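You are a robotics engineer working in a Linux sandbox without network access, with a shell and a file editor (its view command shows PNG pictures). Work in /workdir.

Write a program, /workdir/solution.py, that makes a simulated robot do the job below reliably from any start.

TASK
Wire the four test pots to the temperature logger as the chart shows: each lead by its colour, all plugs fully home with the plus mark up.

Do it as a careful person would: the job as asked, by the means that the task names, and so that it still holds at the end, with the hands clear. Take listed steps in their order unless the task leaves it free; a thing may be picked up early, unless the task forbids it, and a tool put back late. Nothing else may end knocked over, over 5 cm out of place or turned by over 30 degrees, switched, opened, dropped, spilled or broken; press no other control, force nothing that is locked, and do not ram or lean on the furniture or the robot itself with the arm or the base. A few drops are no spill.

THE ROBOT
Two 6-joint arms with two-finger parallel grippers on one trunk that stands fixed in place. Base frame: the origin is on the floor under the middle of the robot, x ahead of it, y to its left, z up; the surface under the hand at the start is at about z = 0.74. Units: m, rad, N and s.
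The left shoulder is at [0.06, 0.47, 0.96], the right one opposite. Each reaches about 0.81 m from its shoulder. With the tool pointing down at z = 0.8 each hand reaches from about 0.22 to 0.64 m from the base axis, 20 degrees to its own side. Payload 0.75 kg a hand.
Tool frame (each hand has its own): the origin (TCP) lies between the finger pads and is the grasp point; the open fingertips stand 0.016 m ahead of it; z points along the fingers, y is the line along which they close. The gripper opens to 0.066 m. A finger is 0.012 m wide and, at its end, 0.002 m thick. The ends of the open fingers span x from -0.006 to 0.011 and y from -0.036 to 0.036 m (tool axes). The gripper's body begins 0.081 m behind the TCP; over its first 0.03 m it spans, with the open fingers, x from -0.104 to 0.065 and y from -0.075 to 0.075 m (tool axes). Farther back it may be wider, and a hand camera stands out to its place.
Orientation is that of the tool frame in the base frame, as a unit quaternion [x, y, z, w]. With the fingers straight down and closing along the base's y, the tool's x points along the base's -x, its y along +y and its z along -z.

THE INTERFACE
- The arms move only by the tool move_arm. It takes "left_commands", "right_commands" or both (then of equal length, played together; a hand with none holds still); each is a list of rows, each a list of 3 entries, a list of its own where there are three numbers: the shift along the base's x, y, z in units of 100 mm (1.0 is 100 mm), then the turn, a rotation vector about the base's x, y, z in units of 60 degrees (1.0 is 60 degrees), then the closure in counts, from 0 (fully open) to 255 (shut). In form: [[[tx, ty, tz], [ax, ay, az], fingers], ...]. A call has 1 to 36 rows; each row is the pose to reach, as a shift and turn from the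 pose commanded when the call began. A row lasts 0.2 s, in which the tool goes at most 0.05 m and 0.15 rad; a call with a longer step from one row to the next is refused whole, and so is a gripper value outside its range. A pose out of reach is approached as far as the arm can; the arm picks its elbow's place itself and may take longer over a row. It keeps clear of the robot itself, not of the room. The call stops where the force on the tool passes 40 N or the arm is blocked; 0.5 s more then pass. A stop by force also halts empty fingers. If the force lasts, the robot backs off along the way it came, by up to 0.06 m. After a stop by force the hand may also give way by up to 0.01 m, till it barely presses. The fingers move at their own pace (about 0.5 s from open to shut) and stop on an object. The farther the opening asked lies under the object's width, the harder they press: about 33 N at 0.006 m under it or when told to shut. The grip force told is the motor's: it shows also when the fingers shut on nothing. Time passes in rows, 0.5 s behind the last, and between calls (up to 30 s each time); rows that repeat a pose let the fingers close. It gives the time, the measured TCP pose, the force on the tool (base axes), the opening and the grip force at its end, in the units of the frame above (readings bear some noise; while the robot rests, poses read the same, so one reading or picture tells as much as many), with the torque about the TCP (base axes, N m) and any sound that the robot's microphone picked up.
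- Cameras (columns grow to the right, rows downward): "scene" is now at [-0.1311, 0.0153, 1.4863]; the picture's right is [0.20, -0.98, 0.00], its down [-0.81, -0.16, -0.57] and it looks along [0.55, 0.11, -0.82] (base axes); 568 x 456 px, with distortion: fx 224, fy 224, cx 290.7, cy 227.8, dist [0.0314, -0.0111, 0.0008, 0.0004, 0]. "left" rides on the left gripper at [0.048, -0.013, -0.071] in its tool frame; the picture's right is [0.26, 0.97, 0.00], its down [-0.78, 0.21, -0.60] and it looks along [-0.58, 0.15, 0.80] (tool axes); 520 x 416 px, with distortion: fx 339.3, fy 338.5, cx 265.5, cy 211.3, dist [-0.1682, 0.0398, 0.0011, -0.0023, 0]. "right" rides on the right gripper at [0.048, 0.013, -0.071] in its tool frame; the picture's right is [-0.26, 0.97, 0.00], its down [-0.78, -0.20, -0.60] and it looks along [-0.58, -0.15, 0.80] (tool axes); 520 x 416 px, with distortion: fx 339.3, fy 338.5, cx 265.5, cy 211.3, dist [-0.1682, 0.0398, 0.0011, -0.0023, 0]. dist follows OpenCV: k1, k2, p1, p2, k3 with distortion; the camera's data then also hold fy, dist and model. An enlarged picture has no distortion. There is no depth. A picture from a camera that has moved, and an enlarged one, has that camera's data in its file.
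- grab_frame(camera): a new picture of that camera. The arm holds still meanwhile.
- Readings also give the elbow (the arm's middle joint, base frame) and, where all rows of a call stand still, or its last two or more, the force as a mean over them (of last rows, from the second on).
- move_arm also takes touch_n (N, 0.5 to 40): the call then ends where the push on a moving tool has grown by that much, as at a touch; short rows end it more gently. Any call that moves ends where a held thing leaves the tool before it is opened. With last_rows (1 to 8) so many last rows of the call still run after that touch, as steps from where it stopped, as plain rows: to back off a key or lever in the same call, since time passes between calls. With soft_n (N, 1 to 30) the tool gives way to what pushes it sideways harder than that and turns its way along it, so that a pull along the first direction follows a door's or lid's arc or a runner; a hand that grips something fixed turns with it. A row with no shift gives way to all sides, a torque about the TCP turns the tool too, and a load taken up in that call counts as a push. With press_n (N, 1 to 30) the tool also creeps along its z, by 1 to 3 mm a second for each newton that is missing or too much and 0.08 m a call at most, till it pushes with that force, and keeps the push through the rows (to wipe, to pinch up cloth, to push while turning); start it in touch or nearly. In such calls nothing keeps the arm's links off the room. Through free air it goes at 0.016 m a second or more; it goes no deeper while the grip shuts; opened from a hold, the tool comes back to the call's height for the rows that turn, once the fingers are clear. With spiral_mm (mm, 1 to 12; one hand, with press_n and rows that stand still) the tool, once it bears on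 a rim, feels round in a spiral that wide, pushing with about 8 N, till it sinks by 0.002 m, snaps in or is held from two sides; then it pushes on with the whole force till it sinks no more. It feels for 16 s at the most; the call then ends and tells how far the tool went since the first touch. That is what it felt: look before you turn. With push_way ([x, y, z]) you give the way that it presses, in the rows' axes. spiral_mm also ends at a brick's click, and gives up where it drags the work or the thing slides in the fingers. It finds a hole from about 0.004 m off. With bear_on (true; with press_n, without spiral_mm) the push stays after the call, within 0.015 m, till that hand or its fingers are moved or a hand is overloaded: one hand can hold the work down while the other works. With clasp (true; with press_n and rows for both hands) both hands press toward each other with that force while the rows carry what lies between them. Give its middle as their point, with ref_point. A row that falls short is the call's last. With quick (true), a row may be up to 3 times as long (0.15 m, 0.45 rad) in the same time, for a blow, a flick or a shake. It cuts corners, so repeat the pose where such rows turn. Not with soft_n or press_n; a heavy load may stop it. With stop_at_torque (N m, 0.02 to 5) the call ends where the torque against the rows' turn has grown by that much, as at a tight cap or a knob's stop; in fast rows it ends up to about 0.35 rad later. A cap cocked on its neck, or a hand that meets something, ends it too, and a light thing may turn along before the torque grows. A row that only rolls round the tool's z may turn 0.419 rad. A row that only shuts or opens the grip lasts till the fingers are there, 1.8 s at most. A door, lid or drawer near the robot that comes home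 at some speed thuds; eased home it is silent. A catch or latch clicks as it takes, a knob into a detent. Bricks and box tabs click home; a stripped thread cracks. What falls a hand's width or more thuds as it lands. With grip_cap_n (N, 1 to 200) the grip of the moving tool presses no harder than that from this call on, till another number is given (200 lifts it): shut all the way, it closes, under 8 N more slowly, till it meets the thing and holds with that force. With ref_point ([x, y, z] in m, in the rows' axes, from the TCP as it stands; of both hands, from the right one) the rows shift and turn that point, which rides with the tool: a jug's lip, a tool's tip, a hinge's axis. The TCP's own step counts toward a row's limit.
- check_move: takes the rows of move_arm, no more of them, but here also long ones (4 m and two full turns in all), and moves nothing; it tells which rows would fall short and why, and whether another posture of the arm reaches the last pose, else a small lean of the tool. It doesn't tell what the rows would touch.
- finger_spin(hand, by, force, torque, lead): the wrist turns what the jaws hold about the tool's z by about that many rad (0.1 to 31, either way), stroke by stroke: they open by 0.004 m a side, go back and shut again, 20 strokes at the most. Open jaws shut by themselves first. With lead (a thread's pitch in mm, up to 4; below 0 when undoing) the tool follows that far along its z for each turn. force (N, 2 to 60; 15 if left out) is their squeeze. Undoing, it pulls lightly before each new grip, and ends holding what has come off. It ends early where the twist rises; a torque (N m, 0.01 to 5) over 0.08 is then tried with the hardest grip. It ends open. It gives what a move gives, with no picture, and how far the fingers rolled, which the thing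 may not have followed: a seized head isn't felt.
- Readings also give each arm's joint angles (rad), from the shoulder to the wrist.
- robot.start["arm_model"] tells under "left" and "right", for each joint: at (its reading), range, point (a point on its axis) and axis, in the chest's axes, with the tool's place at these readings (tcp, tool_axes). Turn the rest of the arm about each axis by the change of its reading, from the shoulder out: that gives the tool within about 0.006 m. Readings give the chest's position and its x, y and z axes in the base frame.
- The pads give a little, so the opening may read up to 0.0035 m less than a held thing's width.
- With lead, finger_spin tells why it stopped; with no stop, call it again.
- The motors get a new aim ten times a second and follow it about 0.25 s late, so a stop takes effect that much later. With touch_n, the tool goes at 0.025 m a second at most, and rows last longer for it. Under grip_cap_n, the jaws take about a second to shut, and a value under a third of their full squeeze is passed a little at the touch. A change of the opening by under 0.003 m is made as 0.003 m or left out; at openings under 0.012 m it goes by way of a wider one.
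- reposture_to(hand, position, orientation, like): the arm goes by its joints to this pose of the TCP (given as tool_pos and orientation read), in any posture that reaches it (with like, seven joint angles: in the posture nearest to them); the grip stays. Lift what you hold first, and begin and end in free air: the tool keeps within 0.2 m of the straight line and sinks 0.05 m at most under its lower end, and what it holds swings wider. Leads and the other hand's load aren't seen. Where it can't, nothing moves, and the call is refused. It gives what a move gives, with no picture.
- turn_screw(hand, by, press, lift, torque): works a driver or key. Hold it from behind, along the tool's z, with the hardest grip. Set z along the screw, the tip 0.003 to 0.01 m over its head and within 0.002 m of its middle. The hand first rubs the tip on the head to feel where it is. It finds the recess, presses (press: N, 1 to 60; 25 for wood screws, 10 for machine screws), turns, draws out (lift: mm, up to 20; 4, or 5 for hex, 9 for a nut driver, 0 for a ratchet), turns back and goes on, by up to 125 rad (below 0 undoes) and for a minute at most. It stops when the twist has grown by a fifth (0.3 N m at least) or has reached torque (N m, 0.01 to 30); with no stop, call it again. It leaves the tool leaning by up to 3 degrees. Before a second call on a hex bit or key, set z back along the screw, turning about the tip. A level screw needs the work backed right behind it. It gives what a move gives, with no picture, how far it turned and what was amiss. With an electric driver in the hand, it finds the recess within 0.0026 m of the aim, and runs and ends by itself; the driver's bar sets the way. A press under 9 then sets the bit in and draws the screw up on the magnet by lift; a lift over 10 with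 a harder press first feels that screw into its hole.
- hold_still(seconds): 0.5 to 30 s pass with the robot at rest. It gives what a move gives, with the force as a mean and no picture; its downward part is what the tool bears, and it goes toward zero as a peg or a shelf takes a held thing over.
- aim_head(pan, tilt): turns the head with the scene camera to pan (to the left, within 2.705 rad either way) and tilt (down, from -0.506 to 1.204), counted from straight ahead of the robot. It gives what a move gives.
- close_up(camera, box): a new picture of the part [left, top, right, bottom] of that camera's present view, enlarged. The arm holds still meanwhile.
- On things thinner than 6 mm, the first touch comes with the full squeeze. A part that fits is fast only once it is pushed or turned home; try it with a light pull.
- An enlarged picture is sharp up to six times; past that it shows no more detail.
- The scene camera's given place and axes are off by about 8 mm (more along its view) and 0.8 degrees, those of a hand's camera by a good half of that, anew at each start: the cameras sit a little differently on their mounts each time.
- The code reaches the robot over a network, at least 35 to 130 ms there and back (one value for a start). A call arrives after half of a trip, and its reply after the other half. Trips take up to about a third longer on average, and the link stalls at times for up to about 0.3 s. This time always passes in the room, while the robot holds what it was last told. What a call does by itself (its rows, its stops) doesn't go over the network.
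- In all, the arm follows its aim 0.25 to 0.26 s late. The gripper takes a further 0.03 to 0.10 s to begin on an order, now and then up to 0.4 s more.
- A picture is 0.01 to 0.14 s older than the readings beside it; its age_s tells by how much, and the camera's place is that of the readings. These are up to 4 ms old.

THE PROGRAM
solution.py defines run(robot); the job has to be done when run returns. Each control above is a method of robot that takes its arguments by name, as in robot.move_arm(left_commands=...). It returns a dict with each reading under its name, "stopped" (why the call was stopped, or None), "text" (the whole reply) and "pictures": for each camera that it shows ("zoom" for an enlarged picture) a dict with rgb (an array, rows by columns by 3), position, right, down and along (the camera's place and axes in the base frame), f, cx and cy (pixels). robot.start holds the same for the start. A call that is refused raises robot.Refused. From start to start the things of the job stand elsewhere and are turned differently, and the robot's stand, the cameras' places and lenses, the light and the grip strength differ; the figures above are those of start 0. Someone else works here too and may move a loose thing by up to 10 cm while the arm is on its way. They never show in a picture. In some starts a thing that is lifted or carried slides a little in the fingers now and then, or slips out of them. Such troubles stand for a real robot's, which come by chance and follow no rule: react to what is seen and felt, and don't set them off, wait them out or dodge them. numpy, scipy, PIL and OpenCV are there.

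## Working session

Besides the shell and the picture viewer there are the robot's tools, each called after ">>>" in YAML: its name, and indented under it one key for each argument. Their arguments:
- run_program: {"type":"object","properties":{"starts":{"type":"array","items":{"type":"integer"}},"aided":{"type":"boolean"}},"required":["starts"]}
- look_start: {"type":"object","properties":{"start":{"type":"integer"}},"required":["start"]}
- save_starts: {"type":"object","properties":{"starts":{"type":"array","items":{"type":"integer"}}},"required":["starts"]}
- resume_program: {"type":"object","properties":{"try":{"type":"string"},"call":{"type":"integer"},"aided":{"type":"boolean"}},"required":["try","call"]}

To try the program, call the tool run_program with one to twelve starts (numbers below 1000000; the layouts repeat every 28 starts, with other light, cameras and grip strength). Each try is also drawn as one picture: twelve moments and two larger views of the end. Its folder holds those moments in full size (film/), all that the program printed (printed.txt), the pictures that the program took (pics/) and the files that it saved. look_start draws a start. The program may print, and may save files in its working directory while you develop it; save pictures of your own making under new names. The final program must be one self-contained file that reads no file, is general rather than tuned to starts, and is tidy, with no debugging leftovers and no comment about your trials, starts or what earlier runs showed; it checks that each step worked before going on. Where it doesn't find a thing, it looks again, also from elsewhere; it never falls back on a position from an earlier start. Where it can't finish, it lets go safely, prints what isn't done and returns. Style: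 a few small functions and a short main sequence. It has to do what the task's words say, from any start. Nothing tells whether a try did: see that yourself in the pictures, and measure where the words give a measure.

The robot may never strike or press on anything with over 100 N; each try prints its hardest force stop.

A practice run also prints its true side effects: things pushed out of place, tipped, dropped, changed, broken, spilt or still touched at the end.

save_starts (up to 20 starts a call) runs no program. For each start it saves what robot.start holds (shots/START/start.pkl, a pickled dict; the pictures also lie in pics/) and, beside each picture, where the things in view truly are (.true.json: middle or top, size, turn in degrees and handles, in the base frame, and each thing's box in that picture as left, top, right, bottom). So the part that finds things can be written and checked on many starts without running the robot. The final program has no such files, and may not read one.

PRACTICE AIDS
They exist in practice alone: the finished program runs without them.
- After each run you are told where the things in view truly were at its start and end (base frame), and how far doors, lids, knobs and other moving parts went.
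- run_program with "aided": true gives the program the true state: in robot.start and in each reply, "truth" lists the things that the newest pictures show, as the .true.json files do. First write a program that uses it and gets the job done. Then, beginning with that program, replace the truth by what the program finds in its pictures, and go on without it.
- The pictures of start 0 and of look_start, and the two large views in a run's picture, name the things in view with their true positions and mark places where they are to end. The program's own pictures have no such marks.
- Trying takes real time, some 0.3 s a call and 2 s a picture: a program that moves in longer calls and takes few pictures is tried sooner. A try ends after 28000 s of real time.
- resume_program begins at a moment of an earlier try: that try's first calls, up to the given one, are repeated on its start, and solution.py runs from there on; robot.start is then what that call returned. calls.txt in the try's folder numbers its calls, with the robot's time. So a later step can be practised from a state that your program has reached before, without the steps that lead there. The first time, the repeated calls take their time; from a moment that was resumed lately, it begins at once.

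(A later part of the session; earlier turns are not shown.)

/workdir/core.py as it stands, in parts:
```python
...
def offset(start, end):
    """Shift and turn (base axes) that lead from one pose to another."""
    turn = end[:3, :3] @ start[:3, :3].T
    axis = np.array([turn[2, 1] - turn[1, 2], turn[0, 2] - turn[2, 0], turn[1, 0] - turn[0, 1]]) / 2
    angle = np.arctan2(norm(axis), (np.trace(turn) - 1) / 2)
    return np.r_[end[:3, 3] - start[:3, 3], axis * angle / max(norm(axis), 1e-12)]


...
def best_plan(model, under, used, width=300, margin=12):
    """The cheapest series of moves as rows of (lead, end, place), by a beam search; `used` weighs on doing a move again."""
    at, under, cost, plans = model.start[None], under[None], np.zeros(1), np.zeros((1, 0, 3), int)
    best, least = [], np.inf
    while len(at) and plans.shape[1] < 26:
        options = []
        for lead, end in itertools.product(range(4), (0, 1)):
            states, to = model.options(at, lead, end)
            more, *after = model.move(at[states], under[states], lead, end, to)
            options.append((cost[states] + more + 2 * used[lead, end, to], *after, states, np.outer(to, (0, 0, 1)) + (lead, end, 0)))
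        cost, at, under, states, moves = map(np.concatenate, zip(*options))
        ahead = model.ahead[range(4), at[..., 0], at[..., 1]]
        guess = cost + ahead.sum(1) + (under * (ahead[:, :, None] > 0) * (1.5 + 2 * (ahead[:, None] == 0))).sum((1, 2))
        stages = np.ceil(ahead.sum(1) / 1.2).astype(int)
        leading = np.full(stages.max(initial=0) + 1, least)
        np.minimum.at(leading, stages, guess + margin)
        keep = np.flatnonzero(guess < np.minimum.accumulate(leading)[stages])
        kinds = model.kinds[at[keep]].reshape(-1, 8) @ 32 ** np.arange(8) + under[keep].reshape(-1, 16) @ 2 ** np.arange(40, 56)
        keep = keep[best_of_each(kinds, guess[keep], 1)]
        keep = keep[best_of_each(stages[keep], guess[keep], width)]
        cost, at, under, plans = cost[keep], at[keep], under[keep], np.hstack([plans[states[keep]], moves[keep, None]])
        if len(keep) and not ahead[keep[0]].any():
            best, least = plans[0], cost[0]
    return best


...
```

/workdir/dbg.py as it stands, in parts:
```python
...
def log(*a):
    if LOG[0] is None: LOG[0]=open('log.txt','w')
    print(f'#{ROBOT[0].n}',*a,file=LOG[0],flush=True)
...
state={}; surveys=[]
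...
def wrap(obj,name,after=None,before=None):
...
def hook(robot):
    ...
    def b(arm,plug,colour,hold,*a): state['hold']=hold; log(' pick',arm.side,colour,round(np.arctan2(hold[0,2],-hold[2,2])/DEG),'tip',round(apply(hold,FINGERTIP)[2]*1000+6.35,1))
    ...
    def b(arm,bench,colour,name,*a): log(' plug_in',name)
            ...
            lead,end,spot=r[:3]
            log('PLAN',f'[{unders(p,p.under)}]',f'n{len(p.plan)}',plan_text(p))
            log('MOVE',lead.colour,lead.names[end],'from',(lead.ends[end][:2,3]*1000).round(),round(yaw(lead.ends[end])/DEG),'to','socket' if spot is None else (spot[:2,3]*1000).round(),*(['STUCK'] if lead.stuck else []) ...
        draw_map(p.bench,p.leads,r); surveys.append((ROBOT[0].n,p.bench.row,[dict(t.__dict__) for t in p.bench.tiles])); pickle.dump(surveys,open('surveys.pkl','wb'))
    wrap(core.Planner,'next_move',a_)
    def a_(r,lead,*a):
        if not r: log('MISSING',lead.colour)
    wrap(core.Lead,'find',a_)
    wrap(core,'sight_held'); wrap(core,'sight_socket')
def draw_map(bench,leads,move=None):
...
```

View /workdir/v/a.png

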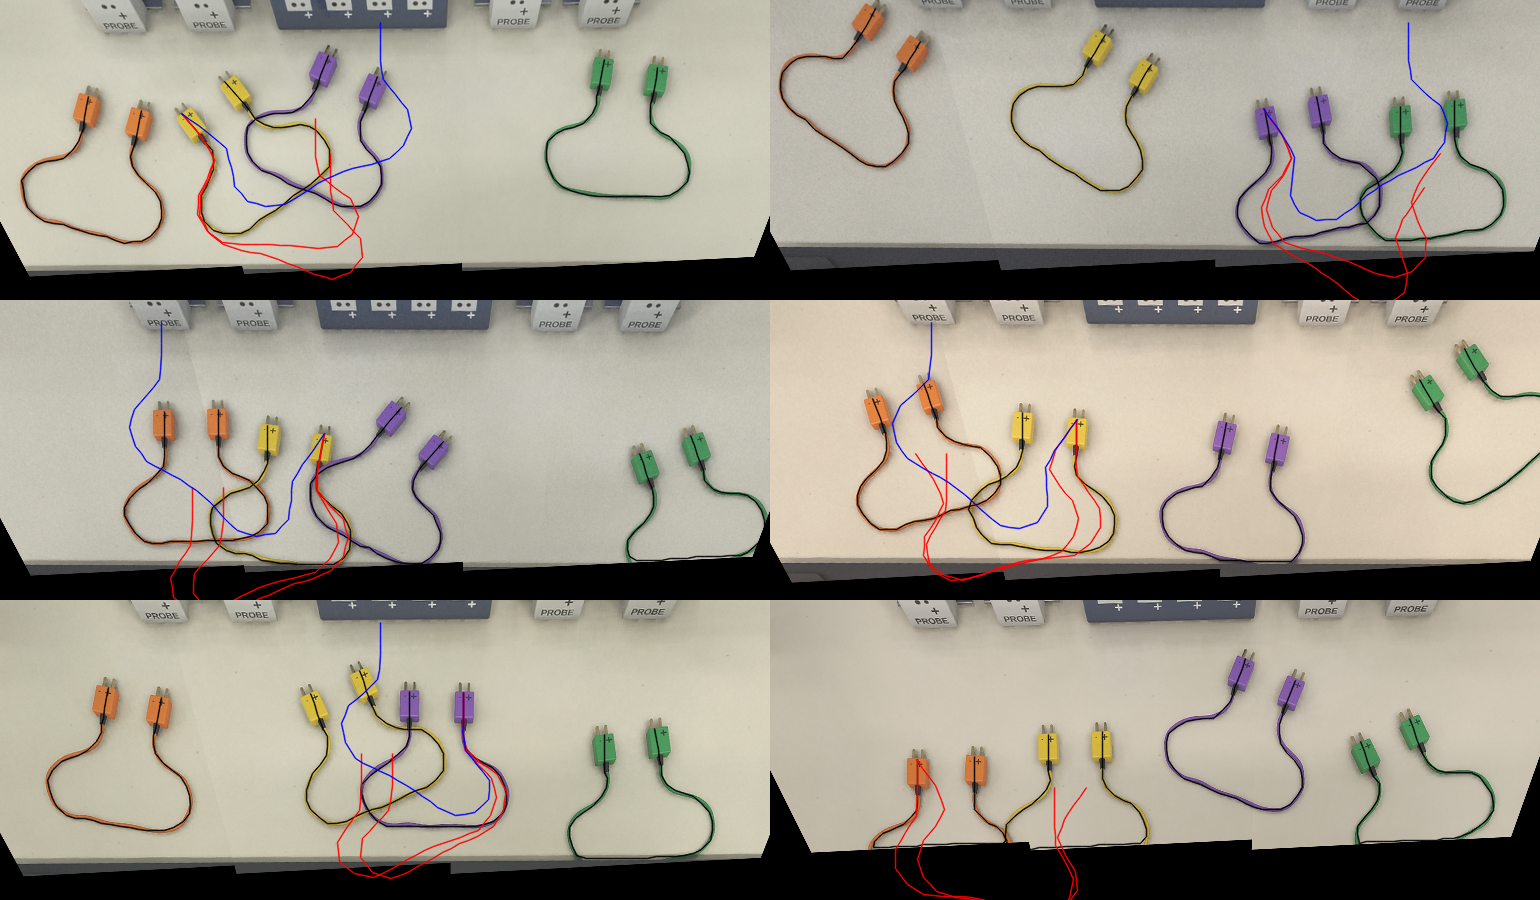

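```bash
cd /workdir; python3 - <<'E'
s=open('core.py').read()
def rep(a,b):
    global s
    assert s.count(a)==1,(s.count(a),a); s=s.replace(a,b)
rep("(1.5 + 2 * (ahead[:, None] == 0))).sum((1, 2))","(1.5 + 2 * (ahead[:, None] == 0) + 4 * under.swapaxes(1, 2))).sum((1, 2))")
open('core.py','w').write(s)
E
(python3 t28.py 2 3 4 7 9 10  > o1.txt & python3 t28.py 12 13 17 18 25 26 >o2.txt; wait); cat o1.txt o2.txt
```

```text
L2 [g<p,p<g] gL n17 c28.2 gL>36,-12(5.2) pL>40,-2 pR>40,-22 pL>* pR>* yR>* oR>31,22 gL>31,-6 gR>36,-12 yL>* gL>36,16 gR>* gL>* oR>31,2 oL>31,10 oR>* oL>* 4+13s
L3 [y<o,o<y] oR n15 c28.5 pL>* gL>31,-22 pR>* oR>40,26(4.8) yR>* oL>36,32 oR>31,2 yL>* oL>31,10 oR>* oL>* gL>31,2 gR>31,-6 gL>* gR>* 4+13s
L4 [y<p,p<y] yR n16 c27.5 yR>36,-8(5.9) pL>* gL>31,-18 pR>* oR>31,22 yR>* gL>31,-6 gR>36,-12 yL>* gL>36,16 gR>* gL>* oR>31,2 oL>31,10 oR>* oL>* 3+14s
L7 [y<p,p<y] pL n15 c28.9 pL>36,-0(4.7) oR>31,22(3.2) oL>31,30 yL>* yR>* pL>* gL>31,-2 gR>45,-8 gL>* gR>* pR>* oR>31,2 oL>31,10 oR>* oL>* 4+15s
L9 [y<o,o<y] yL n18 c29.1 pL>* gL>31,-22 pR>* yL>36,36(4.5) oL>31,42 oR>31,22 gR>36,-28 oL>36,28 oR>36,4 oL>40,10 oR>* oL>* gL>31,2 gR>31,-6 yL>* yR>* gL>* gR>* 3+16s
L10 [y<p,p<y] pL n16 c29.6 pL>36,8(6.2) oR>31,30 yL>* yR>* pL>* gL>31,-14 pR>* gL>31,-6 gR>36,-12 gL>36,16 gR>* gL>* oR>31,6 oL>31,14 oR>* oL>* 4+13s
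L12 [y<o,o<y] oR n15 c29.2 oR>31,14(5.9) yR>*(4.8) yL>* pL>* pR>45,-16 oL>31,22 gL>40,-2 gR>45,-8 gL>* gR>* pR>* oR>31,2 oL>31,10 oR>* oL>* 4+13s
L13 [y<o,g<p,o<y,p<g] gL oR n18 c32.8 gL>36,-12(4.6) pL>45,-0 pL>* pR>* oR>36,28(4.5) yR>* gL>31,-6 oR>31,26 yL>* oL>36,32 gR>36,-12 gL>36,16 gR>* gL>* oR>31,2 oL>31,10 oR>* oL>* 4+13s
L17 [y<p,p<y] yR n17 c28.9 yR>40,14(5.8) pL>* pR>40,6 gL>31,-2 gR>36,-8 pR>* oR>36,36 yR>* yL>* gL>36,20 gR>* gL>* oR>31,22 oL>31,30 oR>36,-4 oL>* oR>* 3+14s
L18 [y<o,y<p,o<y] yL n15 c30.8 pR>45,-16 pL>* pR>* yL>31,30(4.5) oR>45,-0(4.2) oL>40,6 oR>* oL>* gL>31,-6 gR>31,-14 yL>* yR>* gL>36,20 gR>* gL>* 3+15s
L25 [y<p,p<y] yR n15 c28.1 gL>31,-22 yR>40,-6(5.0) pR>* yR>36,4 pL>* yR>* oR>31,-6 oL>40,6 oR>* oL>* yL>* gL>31,-2 gR>31,-10 gL>* gR>* 4+12s
L26 [g<p,p<g] pR n19 c33.4 pR>36,-32(6.8) oL>40,42 oR>31,22 gL>40,2 gR>45,-4 yL>* gL>31,6 yR>* gL>* pR>45,-16 gR>* pL>40,-2 oL>36,32 pL>* pR>* oR>31,2 oL>31,10 oR>* oL>* 3+17s
```

```bash
cd /workdir; python3 - <<'E'
s=open('dbg.py').read()
s=s.replace("    wrap(core,'sight_held'); wrap","""    def b(arm,t): state['c']=(ROBOT[0].n,offset(arm.pose,t)[:3]*1000)
    wrap(core.Arm,'creep',lambda r,arm,t: log('   creep',ROBOT[0].n-state['c'][0],state['c'][1],offset(arm.pose,t)[:3]*1000,arm.force),b)
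    wrap(core,'sight_held'); wrap""")
open('dbg.py','w').write(s)
E
```

```text
(no output)
```

>>> run_program:
  starts: [326,335,332,325,334,310,317,320,316,323,328,331]

```text
start 326: the program ran to its end; ended at 728 s after 535 calls; force stops 2, the hardest at 40 N; side effects: none; picture: runs/030_start326/film.png
truly, at the start (base frame, m): yellow lead middle [0.271, 0.189, 0.743]; yellow plug middle [0.381, 0.204, 0.747], turned -97.0 degrees; yellow plug middle [0.369, 0.137, 0.746], turned -99.0 degrees; green lead middle [0.26, -0.351, 0.742]; green plug middle [0.348, -0.282, 0.746], turned -70.0 degrees; green plug middle [0.371, -0.348, 0.746], turned -70.0 degrees; orange lead middle [0.294, 0.3, 0.743]; orange plug middle [0.4, 0.341, 0.746], turned -88.0 degrees; orange plug middle [0.402, 0.271, 0.746], turned -88.0 degrees; purple lead middle [0.29, 0.065, 0.745]; purple plug middle [0.409, 0.046, 0.746], turned -128.0 degrees; purple plug middle [0.366, -0.009, 0.746], turned -128.0 degrees
truly, at the end (base frame, m): yellow lead middle [0.419, 0.176, 0.755]; yellow plug middle [0.512, 0.34, 0.78], turned -91.0 degrees; yellow plug middle [0.512, 0.006, 0.78], turned -91.0 degrees; green lead middle [0.404, 0.166, 0.756]; green plug middle [0.512, 0.225, 0.78], turned -90.0 degrees; green plug middle [0.512, 0.106, 0.78], turned -91.0 degrees; orange lead middle [0.404, -0.102, 0.756]; orange plug middle [0.512, -0.045, 0.78], turned -91.0 degrees; orange plug middle [0.512, -0.165, 0.78], turned -90.0 degrees; purple lead middle [0.419, -0.113, 0.754]; purple plug middle [0.512, 0.055, 0.78], turned -90.0 degrees; purple plug middle [0.512, -0.28, 0.78], turned -90.0 degrees
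trying again: the left arm stopped in row 1 (left hand): the force on the tool passed its limit at 40 N (the readings are from after the stop); the commanded pose is now the measured one
all eight plugs are home

start 335: the program did not end by itself; ended at 33 s after 20 calls; force stops 0; side effects: none; picture: runs/030_start335/film.png
truly, at the start (base frame, m): yellow lead middle [0.278, 0.213, 0.742]; yellow plug middle [0.387, 0.189, 0.746], turned -121.0 degrees; yellow plug middle [0.351, 0.129, 0.746], turned -121.0 degrees; green lead middle [0.326, -0.31, 0.742]; green plug middle [0.436, -0.291, 0.746], turned -99.0 degrees; green plug middle [0.426, -0.36, 0.746], turned -99.0 degrees; orange lead middle [0.235, 0.335, 0.74]; orange plug middle [0.331, 0.394, 0.746], turned -77.0 degrees; orange plug middle [0.345, 0.324, 0.747], turned -74.0 degrees; purple lead middle [0.333, 0.086, 0.742]; purple plug middle [0.442, 0.062, 0.746], turned -121.0 degrees; purple plug middle [0.406, 0.002, 0.746], turned -121.0 degrees
truly, at the end (base frame, m): yellow lead middle [0.278, 0.213, 0.742]; yellow plug middle [0.387, 0.189, 0.746], turned -121.0 degrees; yellow plug middle [0.351, 0.129, 0.746], turned -121.0 degrees; green lead middle [0.326, -0.31, 0.742]; green plug middle [0.436, -0.291, 0.746], turned -99.0 degrees; green plug middle [0.426, -0.36, 0.746], turned -99.0 degrees; orange lead middle [0.235, 0.335, 0.74]; orange plug middle [0.331, 0.394, 0.746], turned -77.0 degrees; orange plug middle [0.345, 0.324, 0.747], turned -74.0 degrees; purple lead middle [0.333, 0.086, 0.742]; purple plug middle [0.442, 0.062, 0.746], turned -121.0 degrees; purple plug middle [0.406, 0.002, 0.746], turned -121.0 degrees

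start 332: the program ran to its end; ended at 903 s after 743 calls; force stops 0; side effects: none; picture: runs/030_start332/film.png
truly, at the start (base frame, m): yellow lead middle [0.271, 0.269, 0.742]; yellow plug middle [0.369, 0.321, 0.746], turned -80.0 degrees; yellow plug middle [0.381, 0.253, 0.746], turned -80.0 degrees; green lead middle [0.262, -0.178, 0.742]; green plug middle [0.361, -0.126, 0.746], turned -81.0 degrees; green plug middle [0.372, -0.195, 0.746], turned -81.0 degrees; orange lead middle [0.312, 0.574, 0.742]; orange plug middle [0.418, 0.539, 0.746], turned -127.0 degrees; orange plug middle [0.376, 0.483, 0.746], turned -127.0 degrees; purple lead middle [0.286, 0.097, 0.743]; purple plug middle [0.381, 0.156, 0.746], turned -78.0 degrees; purple plug middle [0.398, 0.088, 0.746], turned -77.0 degrees
truly, at the end (base frame, m): yellow lead middle [0.37, 0.272, 0.754]; yellow plug middle [0.462, 0.441, 0.78], turned -91.0 degrees; yellow plug middle [0.462, 0.105, 0.78], turned -90.0 degrees; green lead middle [0.354, 0.265, 0.755]; green plug middle [0.462, 0.326, 0.78], turned -91.0 degrees; green plug middle [0.462, 0.205, 0.78], turned -90.0 degrees; orange lead middle [0.354, -0.003, 0.756]; orange plug middle [0.462, 0.055, 0.78], turned -91.0 degrees; orange plug middle [0.462, -0.065, 0.78], turned -90.0 degrees; purple lead middle [0.37, -0.01, 0.754]; purple plug middle [0.462, 0.155, 0.78], turned -91.0 degrees; purple plug middle [0.462, -0.18, 0.78], turned -90.0 degrees
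trying again: the green plug's outline is unclear
all eight plugs are home

start 325: the program ran to its end; ended at 1597 s after 1249 calls; force stops 79, the hardest at 50 N; side effects: none; picture: runs/030_start325/film.png
truly, at the start (base frame, m): yellow lead middle [0.338, 0.21, 0.743]; yellow plug middle [0.403, 0.3, 0.746], turned -54.0 degrees; yellow plug middle [0.444, 0.243, 0.746], turned -54.0 degrees; green lead middle [0.355, -0.249, 0.742]; green plug middle [0.465, -0.228, 0.746], turned -98.0 degrees; green plug middle [0.455, -0.298, 0.746], turned -98.0 degrees; orange lead middle [0.313, 0.431, 0.742]; orange plug middle [0.424, 0.436, 0.746], turned -106.0 degrees; orange plug middle [0.405, 0.369, 0.746], turned -106.0 degrees; purple lead middle [0.364, 0.142, 0.743]; purple plug middle [0.474, 0.13, 0.746], turned -115.0 degrees; purple plug middle [0.445, 0.066, 0.746], turned -115.0 degrees
truly, at the end (base frame, m): yellow lead middle [0.288, 0.179, 0.742]; yellow plug middle [0.403, 0.3, 0.746], turned -54.0 degrees; yellow plug middle [0.388, 0.114, 0.746], turned -93.0 degrees; green lead middle [0.207, -0.239, 0.733]; green plug middle [0.292, -0.2, 0.746], turned -94.0 degrees; green plug middle [0.337, -0.306, 0.746], turned -106.0 degrees; orange lead middle [0.285, 0.435, 0.742]; orange plug middle [0.424, 0.436, 0.746], turned -106.0 degrees; orange plug middle [0.348, 0.378, 0.746], turned -97.0 degrees; purple lead middle [0.359, -0.023, 0.748]; purple plug middle [0.512, 0.105, 0.78], turned -89.0 degrees; purple plug middle [0.404, -0.19, 0.747], turned -105.0 degrees
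trying again: the fingers hold the green plug too high up
trying again: the fingers hold the green plug too high up
trying again: the fingers hold the green plug too high up
trying again: the fingers hold the green plug too high up
trying again: the purple plug did not go into pot 4
trying again: the right arm stopped in row 1 (right hand): the force on the tool passed its limit at 40 N (the readings are from after the stop); the commanded pose is now the measured one
trying again: the right arm stopped in row 1 (right hand): the force on the tool passed its limit at 40 N (the readings are from after the stop); the commanded pose is now the measured one
trying again: the purple plug did not go into pot 4
trying again: the purple plug did not go into pot 4
trying again: the purple plug did not go into pot 4
trying again: the fingers hold the purple plug too high up
trying again: the socket's holes are not in view
trying again: the socket's holes are not in view
trying again: the socket's holes are not in view
trying again: the socket's holes are not in view
trying again: the fingers hold the purple plug too high up
not done: no plug is home in pot 1, CH 3, pot 2, CH 1, CH 4, pot 3, pot 4

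start 334: the program did not end by itself; ended at 91 s after 49 calls; force stops 0; side effects: none; picture: runs/030_start334/film.png
truly, at the start (base frame, m): yellow lead middle [0.365, 0.16, 0.742]; yellow plug middle [0.474, 0.135, 0.746], turned -121.0 degrees; yellow plug middle [0.438, 0.075, 0.746], turned -121.0 degrees; green lead middle [0.282, -0.299, 0.743]; green plug middle [0.382, -0.256, 0.746], turned -85.0 degrees; green plug middle [0.391, -0.325, 0.746], turned -84.0 degrees; orange lead middle [0.399, 0.464, 0.742]; orange plug middle [0.506, 0.432, 0.746], turned -125.0 degrees; orange plug middle [0.466, 0.375, 0.746], turned -125.0 degrees; purple lead middle [0.283, -0.139, 0.743]; purple plug middle [0.38, -0.083, 0.746], turned -78.0 degrees; purple plug middle [0.395, -0.151, 0.746], turned -79.0 degrees
truly, at the end (base frame, m): yellow lead middle [0.365, 0.16, 0.742]; yellow plug middle [0.474, 0.135, 0.746], turned -121.0 degrees; yellow plug middle [0.438, 0.075, 0.746], turned -121.0 degrees; green lead middle [0.278, -0.302, 0.744]; green plug middle [0.382, -0.256, 0.746], turned -83.0 degrees; green plug middle [0.391, -0.325, 0.746], turned -84.0 degrees; orange lead middle [0.399, 0.464, 0.742]; orange plug middle [0.506, 0.432, 0.746], turned -125.0 degrees; orange plug middle [0.466, 0.375, 0.746], turned -125.0 degrees; purple lead middle [0.225, -0.185, 0.739]; purple plug middle [0.379, -0.085, 0.746], turned -66.0 degrees; purple plug middle [0.291, -0.285, 0.746], turned -98.0 degrees

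start 310: the program ran to its end; ended at 1385 s after 617 calls; force stops 0; side effects: none; picture: runs/030_start310/film.png
truly, at the start (base frame, m): yellow lead middle [0.321, 0.152, 0.742]; yellow plug middle [0.424, 0.196, 0.746], turned -85.0 degrees; yellow plug middle [0.43, 0.126, 0.746], turned -85.0 degrees; green lead middle [0.302, -0.284, 0.743]; green plug middle [0.413, -0.288, 0.746], turned -110.0 degrees; green plug middle [0.389, -0.353, 0.746], turned -110.0 degrees; orange lead middle [0.254, 0.356, 0.742]; orange plug middle [0.365, 0.351, 0.746], turned -111.0 degrees; orange plug middle [0.34, 0.285, 0.746], turned -111.0 degrees; purple lead middle [0.343, -0.146, 0.743]; purple plug middle [0.432, -0.079, 0.746], turned -72.0 degrees; purple plug middle [0.454, -0.146, 0.746], turned -72.0 degrees
truly, at the end (base frame, m): yellow lead middle [0.321, 0.152, 0.742]; yellow plug middle [0.424, 0.196, 0.746], turned -85.0 degrees; yellow plug middle [0.43, 0.126, 0.746], turned -85.0 degrees; green lead middle [0.257, -0.229, 0.742]; green plug middle [0.341, -0.106, 0.746], turned -65.0 degrees; green plug middle [0.389, -0.352, 0.746], turned -122.0 degrees; orange lead middle [0.254, 0.356, 0.742]; orange plug middle [0.365, 0.351, 0.746], turned -111.0 degrees; orange plug middle [0.34, 0.285, 0.746], turned -111.0 degrees; purple lead middle [0.37, -0.181, 0.751]; purple plug middle [0.433, -0.028, 0.746], turned -87.0 degrees; purple plug middle [0.512, -0.28, 0.78], turned -90.0 degrees
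trying again: the purple plug is not where it was
trying again: the purple plug is not where it was
trying again: the purple plug is not where it was
trying again: the purple plug is not where it was
trying again: the purple plug is not where it was
trying again: the purple plug is not where it was
trying again: the purple plug is not where it was
trying again: the purple plug is not where it was
trying again: the purple plug is not where it was
trying again: the purple plug is not where it was
trying again: the purple plug is not where it was
trying again: the purple plug is not where it was
trying again: the purple plug is not where it was
trying again: the purple plug is not where it was
trying again: the purple plug is not where it was
trying again: the purple plug is not where it was
trying again: the purple plug is not where it was
trying again: the purple plug is not where it was
trying again: the purple plug is not where it was
trying again: the purple plug is not where it was
trying again: the purple plug is not where it was
trying again: the purple plug is not where it was
trying again: the purple plug is not where it was
trying again: the purple plug is not where it was
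trying again: the purple plug is not where it was
trying again: the purple plug is not where it was
trying again: the purple plug is not where it was
trying again: the purple plug is not where it was
trying again: the purple plug is not where it was
trying again: the purple plug is not where it was
trying again: the purple plug is not where it was
trying again: the purple plug is not where it was
trying again: the purple plug is not where it was
trying again: the purple plug is not where it was
trying again: the purple plug is not where it was
not done: no plug is home in pot 1, CH 3, pot 2, CH 1, CH 4, pot 3, CH 2

start 317: the program ran to its end; ended at 1036 s after 779 calls; force stops 0; side effects: none; picture: runs/030_start317/film.png
truly, at the start (base frame, m): yellow lead middle [0.283, 0.196, 0.743]; yellow plug middle [0.392, 0.221, 0.747], turned -95.0 degrees; yellow plug middle [0.385, 0.151, 0.746], turned -95.0 degrees; green lead middle [0.371, -0.392, 0.742]; green plug middle [0.438, -0.303, 0.746], turned -55.0 degrees; green plug middle [0.478, -0.36, 0.746], turned -55.0 degrees; orange lead middle [0.319, 0.346, 0.743]; orange plug middle [0.411, 0.409, 0.746], turned -74.0 degrees; orange plug middle [0.431, 0.342, 0.746], turned -74.0 degrees; purple lead middle [0.269, -0.051, 0.742]; purple plug middle [0.38, -0.04, 0.746], turned -102.0 degrees; purple plug middle [0.365, -0.108, 0.746], turned -102.0 degrees
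truly, at the end (base frame, m): yellow lead middle [0.42, 0.171, 0.754]; yellow plug middle [0.512, 0.34, 0.78], turned -90.0 degrees; yellow plug middle [0.512, 0.005, 0.78], turned -91.0 degrees; green lead middle [0.405, 0.164, 0.755]; green plug middle [0.512, 0.226, 0.78], turned -91.0 degrees; green plug middle [0.512, 0.105, 0.78], turned -91.0 degrees; orange lead middle [0.405, -0.106, 0.756]; orange plug middle [0.512, -0.045, 0.78], turned -90.0 degrees; orange plug middle [0.512, -0.165, 0.78], turned -91.0 degrees; purple lead middle [0.421, -0.111, 0.753]; purple plug middle [0.512, 0.055, 0.78], turned -90.0 degrees; purple plug middle [0.512, -0.28, 0.78], turned -90.0 degrees
all eight plugs are home

start 320: the program ran to its end; ended at 830 s after 603 calls; force stops 0; side effects: none; picture: runs/030_start320/film.png
truly, at the start (base frame, m): yellow lead middle [0.258, 0.158, 0.744]; yellow plug middle [0.363, 0.192, 0.746], turned -88.0 degrees; yellow plug middle [0.364, 0.122, 0.746], turned -89.0 degrees; green lead middle [0.263, -0.296, 0.742]; green plug middle [0.344, -0.22, 0.746], turned -65.0 degrees; green plug middle [0.373, -0.284, 0.746], turned -65.0 degrees; orange lead middle [0.23, 0.335, 0.739]; orange plug middle [0.335, 0.364, 0.746], turned -92.0 degrees; orange plug middle [0.337, 0.288, 0.746], turned -94.0 degrees; purple lead middle [0.344, -0.052, 0.742]; purple plug middle [0.455, -0.061, 0.746], turned -113.0 degrees; purple plug middle [0.428, -0.126, 0.746], turned -113.0 degrees
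truly, at the end (base frame, m): yellow lead middle [0.42, 0.176, 0.754]; yellow plug middle [0.512, 0.34, 0.78], turned -91.0 degrees; yellow plug middle [0.512, 0.006, 0.78], turned -92.0 degrees; green lead middle [0.406, 0.167, 0.756]; green plug middle [0.512, 0.225, 0.78], turned -91.0 degrees; green plug middle [0.512, 0.105, 0.78], turned -90.0 degrees; orange lead middle [0.405, -0.106, 0.756]; orange plug middle [0.512, -0.045, 0.78], turned -90.0 degrees; orange plug middle [0.512, -0.165, 0.78], turned -90.0 degrees; purple lead middle [0.42, -0.11, 0.754]; purple plug middle [0.512, 0.055, 0.78], turned -90.0 degrees; purple plug middle [0.511, -0.28, 0.78], turned -90.0 degrees
all eight plugs are home

start 316: the program ran to its end; ended at 772 s after 569 calls; force stops 0; side effects: none; picture: runs/030_start316/film.png
truly, at the start (base frame, m): yellow lead middle [0.335, 0.161, 0.742]; yellow plug middle [0.445, 0.186, 0.746], turned -97.0 degrees; yellow plug middle [0.436, 0.116, 0.746], turned -97.0 degrees; green lead middle [0.372, -0.164, 0.742]; green plug middle [0.478, -0.196, 0.746], turned -125.0 degrees; green plug middle [0.438, -0.253, 0.746], turned -125.0 degrees; orange lead middle [0.257, 0.318, 0.742]; orange plug middle [0.365, 0.346, 0.746], turned -94.0 degrees; orange plug middle [0.361, 0.276, 0.746], turned -94.0 degrees; purple lead middle [0.301, -0.005, 0.743]; purple plug middle [0.406, 0.037, 0.746], turned -87.0 degrees; purple plug middle [0.409, -0.033, 0.746], turned -88.0 degrees
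truly, at the end (base frame, m): yellow lead middle [0.42, 0.172, 0.754]; yellow plug middle [0.512, 0.341, 0.78], turned -92.0 degrees; yellow plug middle [0.512, 0.005, 0.78], turned -91.0 degrees; green lead middle [0.405, 0.164, 0.755]; green plug middle [0.512, 0.225, 0.78], turned -91.0 degrees; green plug middle [0.512, 0.105, 0.78], turned -90.0 degrees; orange lead middle [0.405, -0.106, 0.755]; orange plug middle [0.512, -0.045, 0.78], turned -90.0 degrees; orange plug middle [0.512, -0.165, 0.78], turned -90.0 degrees; purple lead middle [0.42, -0.111, 0.754]; purple plug middle [0.512, 0.056, 0.78], turned -91.0 degrees; purple plug middle [0.511, -0.281, 0.78], turned -88.0 degrees
all eight plugs are home

start 323: the program ran to its end; ended at 896 s after 637 calls; force stops 0; side effects: none; picture: runs/030_start323/film.png
truly, at the start (base frame, m): yellow lead middle [0.255, 0.041, 0.743]; yellow plug middle [0.332, 0.123, 0.746], turned -62.0 degrees; yellow plug middle [0.374, 0.048, 0.747], turned -69.0 degrees; green lead middle [0.347, -0.275, 0.742]; green plug middle [0.448, -0.228, 0.746], turned -83.0 degrees; green plug middle [0.456, -0.297, 0.746], turned -83.0 degrees; orange lead middle [0.361, 0.343, 0.742]; orange plug middle [0.469, 0.371, 0.746], turned -94.0 degrees; orange plug middle [0.464, 0.301, 0.746], turned -94.0 degrees; purple lead middle [0.304, -0.072, 0.742]; purple plug middle [0.406, -0.025, 0.746], turned -84.0 degrees; purple plug middle [0.413, -0.095, 0.746], turned -84.0 degrees
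truly, at the end (base frame, m): yellow lead middle [0.42, 0.173, 0.754]; yellow plug middle [0.512, 0.341, 0.78], turned -91.0 degrees; yellow plug middle [0.512, 0.006, 0.78], turned -91.0 degrees; green lead middle [0.405, 0.166, 0.755]; green plug middle [0.512, 0.225, 0.78], turned -90.0 degrees; green plug middle [0.512, 0.105, 0.78], turned -90.0 degrees; orange lead middle [0.405, -0.105, 0.756]; orange plug middle [0.512, -0.045, 0.78], turned -90.0 degrees; orange plug middle [0.512, -0.165, 0.78], turned -90.0 degrees; purple lead middle [0.42, -0.11, 0.754]; purple plug middle [0.512, 0.055, 0.78], turned -90.0 degrees; purple plug middle [0.512, -0.28, 0.78], turned -90.0 degrees
all eight plugs are home

start 328: the program ran to its end; ended at 826 s after 637 calls; force stops 0; side effects: none; picture: runs/030_start328/film.png
truly, at the start (base frame, m): yellow lead middle [0.346, 0.195, 0.742]; yellow plug middle [0.454, 0.17, 0.746], turned -122.0 degrees; yellow plug middle [0.417, 0.11, 0.746], turned -122.0 degrees; green lead middle [0.299, -0.244, 0.744]; green plug middle [0.408, -0.269, 0.747], turned -122.0 degrees; green plug middle [0.371, -0.328, 0.746], turned -121.0 degrees; orange lead middle [0.28, 0.354, 0.742]; orange plug middle [0.391, 0.368, 0.746], turned -101.0 degrees; orange plug middle [0.377, 0.3, 0.746], turned -101.0 degrees; purple lead middle [0.369, -0.126, 0.742]; purple plug middle [0.479, -0.107, 0.746], turned -98.0 degrees; purple plug middle [0.469, -0.177, 0.746], turned -98.0 degrees
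truly, at the end (base frame, m): yellow lead middle [0.419, 0.172, 0.754]; yellow plug middle [0.512, 0.34, 0.78], turned -90.0 degrees; yellow plug middle [0.512, 0.006, 0.78], turned -91.0 degrees; green lead middle [0.405, 0.162, 0.755]; green plug middle [0.512, 0.225, 0.78], turned -91.0 degrees; green plug middle [0.512, 0.105, 0.78], turned -90.0 degrees; orange lead middle [0.404, -0.104, 0.756]; orange plug middle [0.512, -0.045, 0.78], turned -90.0 degrees; orange plug middle [0.512, -0.165, 0.78], turned -90.0 degrees; purple lead middle [0.42, -0.111, 0.754]; purple plug middle [0.512, 0.055, 0.78], turned -90.0 degrees; purple plug middle [0.512, -0.281, 0.78], turned -88.0 degrees
all eight plugs are home

start 331: the program ran to its end; ended at 909 s after 657 calls; force stops 1, the hardest at 40 N; side effects: none; picture: runs/030_start331/film.png
truly, at the start (base frame, m): yellow lead middle [0.341, 0.173, 0.742]; yellow plug middle [0.452, 0.169, 0.746], turned -111.0 degrees; yellow plug middle [0.427, 0.103, 0.746], turned -111.0 degrees; green lead middle [0.316, -0.211, 0.742]; green plug middle [0.427, -0.214, 0.746], turned -110.0 degrees; green plug middle [0.403, -0.279, 0.746], turned -110.0 degrees; orange lead middle [0.366, 0.437, 0.742]; orange plug middle [0.476, 0.455, 0.746], turned -99.0 degrees; orange plug middle [0.465, 0.386, 0.746], turned -99.0 degrees; purple lead middle [0.338, 0.006, 0.743]; purple plug middle [0.444, 0.037, 0.746], turned -92.0 degrees; purple plug middle [0.442, -0.033, 0.746], turned -92.0 degrees
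truly, at the end (base frame, m): yellow lead middle [0.42, 0.172, 0.754]; yellow plug middle [0.512, 0.34, 0.78], turned -90.0 degrees; yellow plug middle [0.512, 0.006, 0.78], turned -90.0 degrees; green lead middle [0.405, 0.169, 0.755]; green plug middle [0.512, 0.226, 0.78], turned -91.0 degrees; green plug middle [0.512, 0.106, 0.78], turned -91.0 degrees; orange lead middle [0.405, -0.105, 0.756]; orange plug middle [0.512, -0.045, 0.78], turned -90.0 degrees; orange plug middle [0.512, -0.165, 0.78], turned -90.0 degrees; purple lead middle [0.42, -0.109, 0.754]; purple plug middle [0.512, 0.056, 0.78], turned -91.0 degrees; purple plug middle [0.512, -0.28, 0.78], turned -90.0 degrees
trying again: the left arm stopped in row 1 (left hand): the force on the tool passed its limit at 40 N (the readings are from after the stop); the commanded pose is now the measured one
all eight plugs are home
```

```bash
cd /workdir && ls runs | tail -30 && wc -l core.py && free -g && nproc
```

```text
027_start87
027_start93
027_start94
027_start97
028_start29
028_start33
029_start280
029_start281
029_start284
029_start287
029_start291
029_start296
029_start297
029_start298
029_start301
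029_start304
029_start305
029_start307
030_start310
030_start316
030_start317
030_start320
030_start323
030_start325
030_start326
030_start328
030_start331
030_start332
030_start334
030_start335
1240 core.py
               total        used        free      shared  buff/cache   available
Mem:               3           0           3           0           0           3
Swap:              0           0           0
2
```

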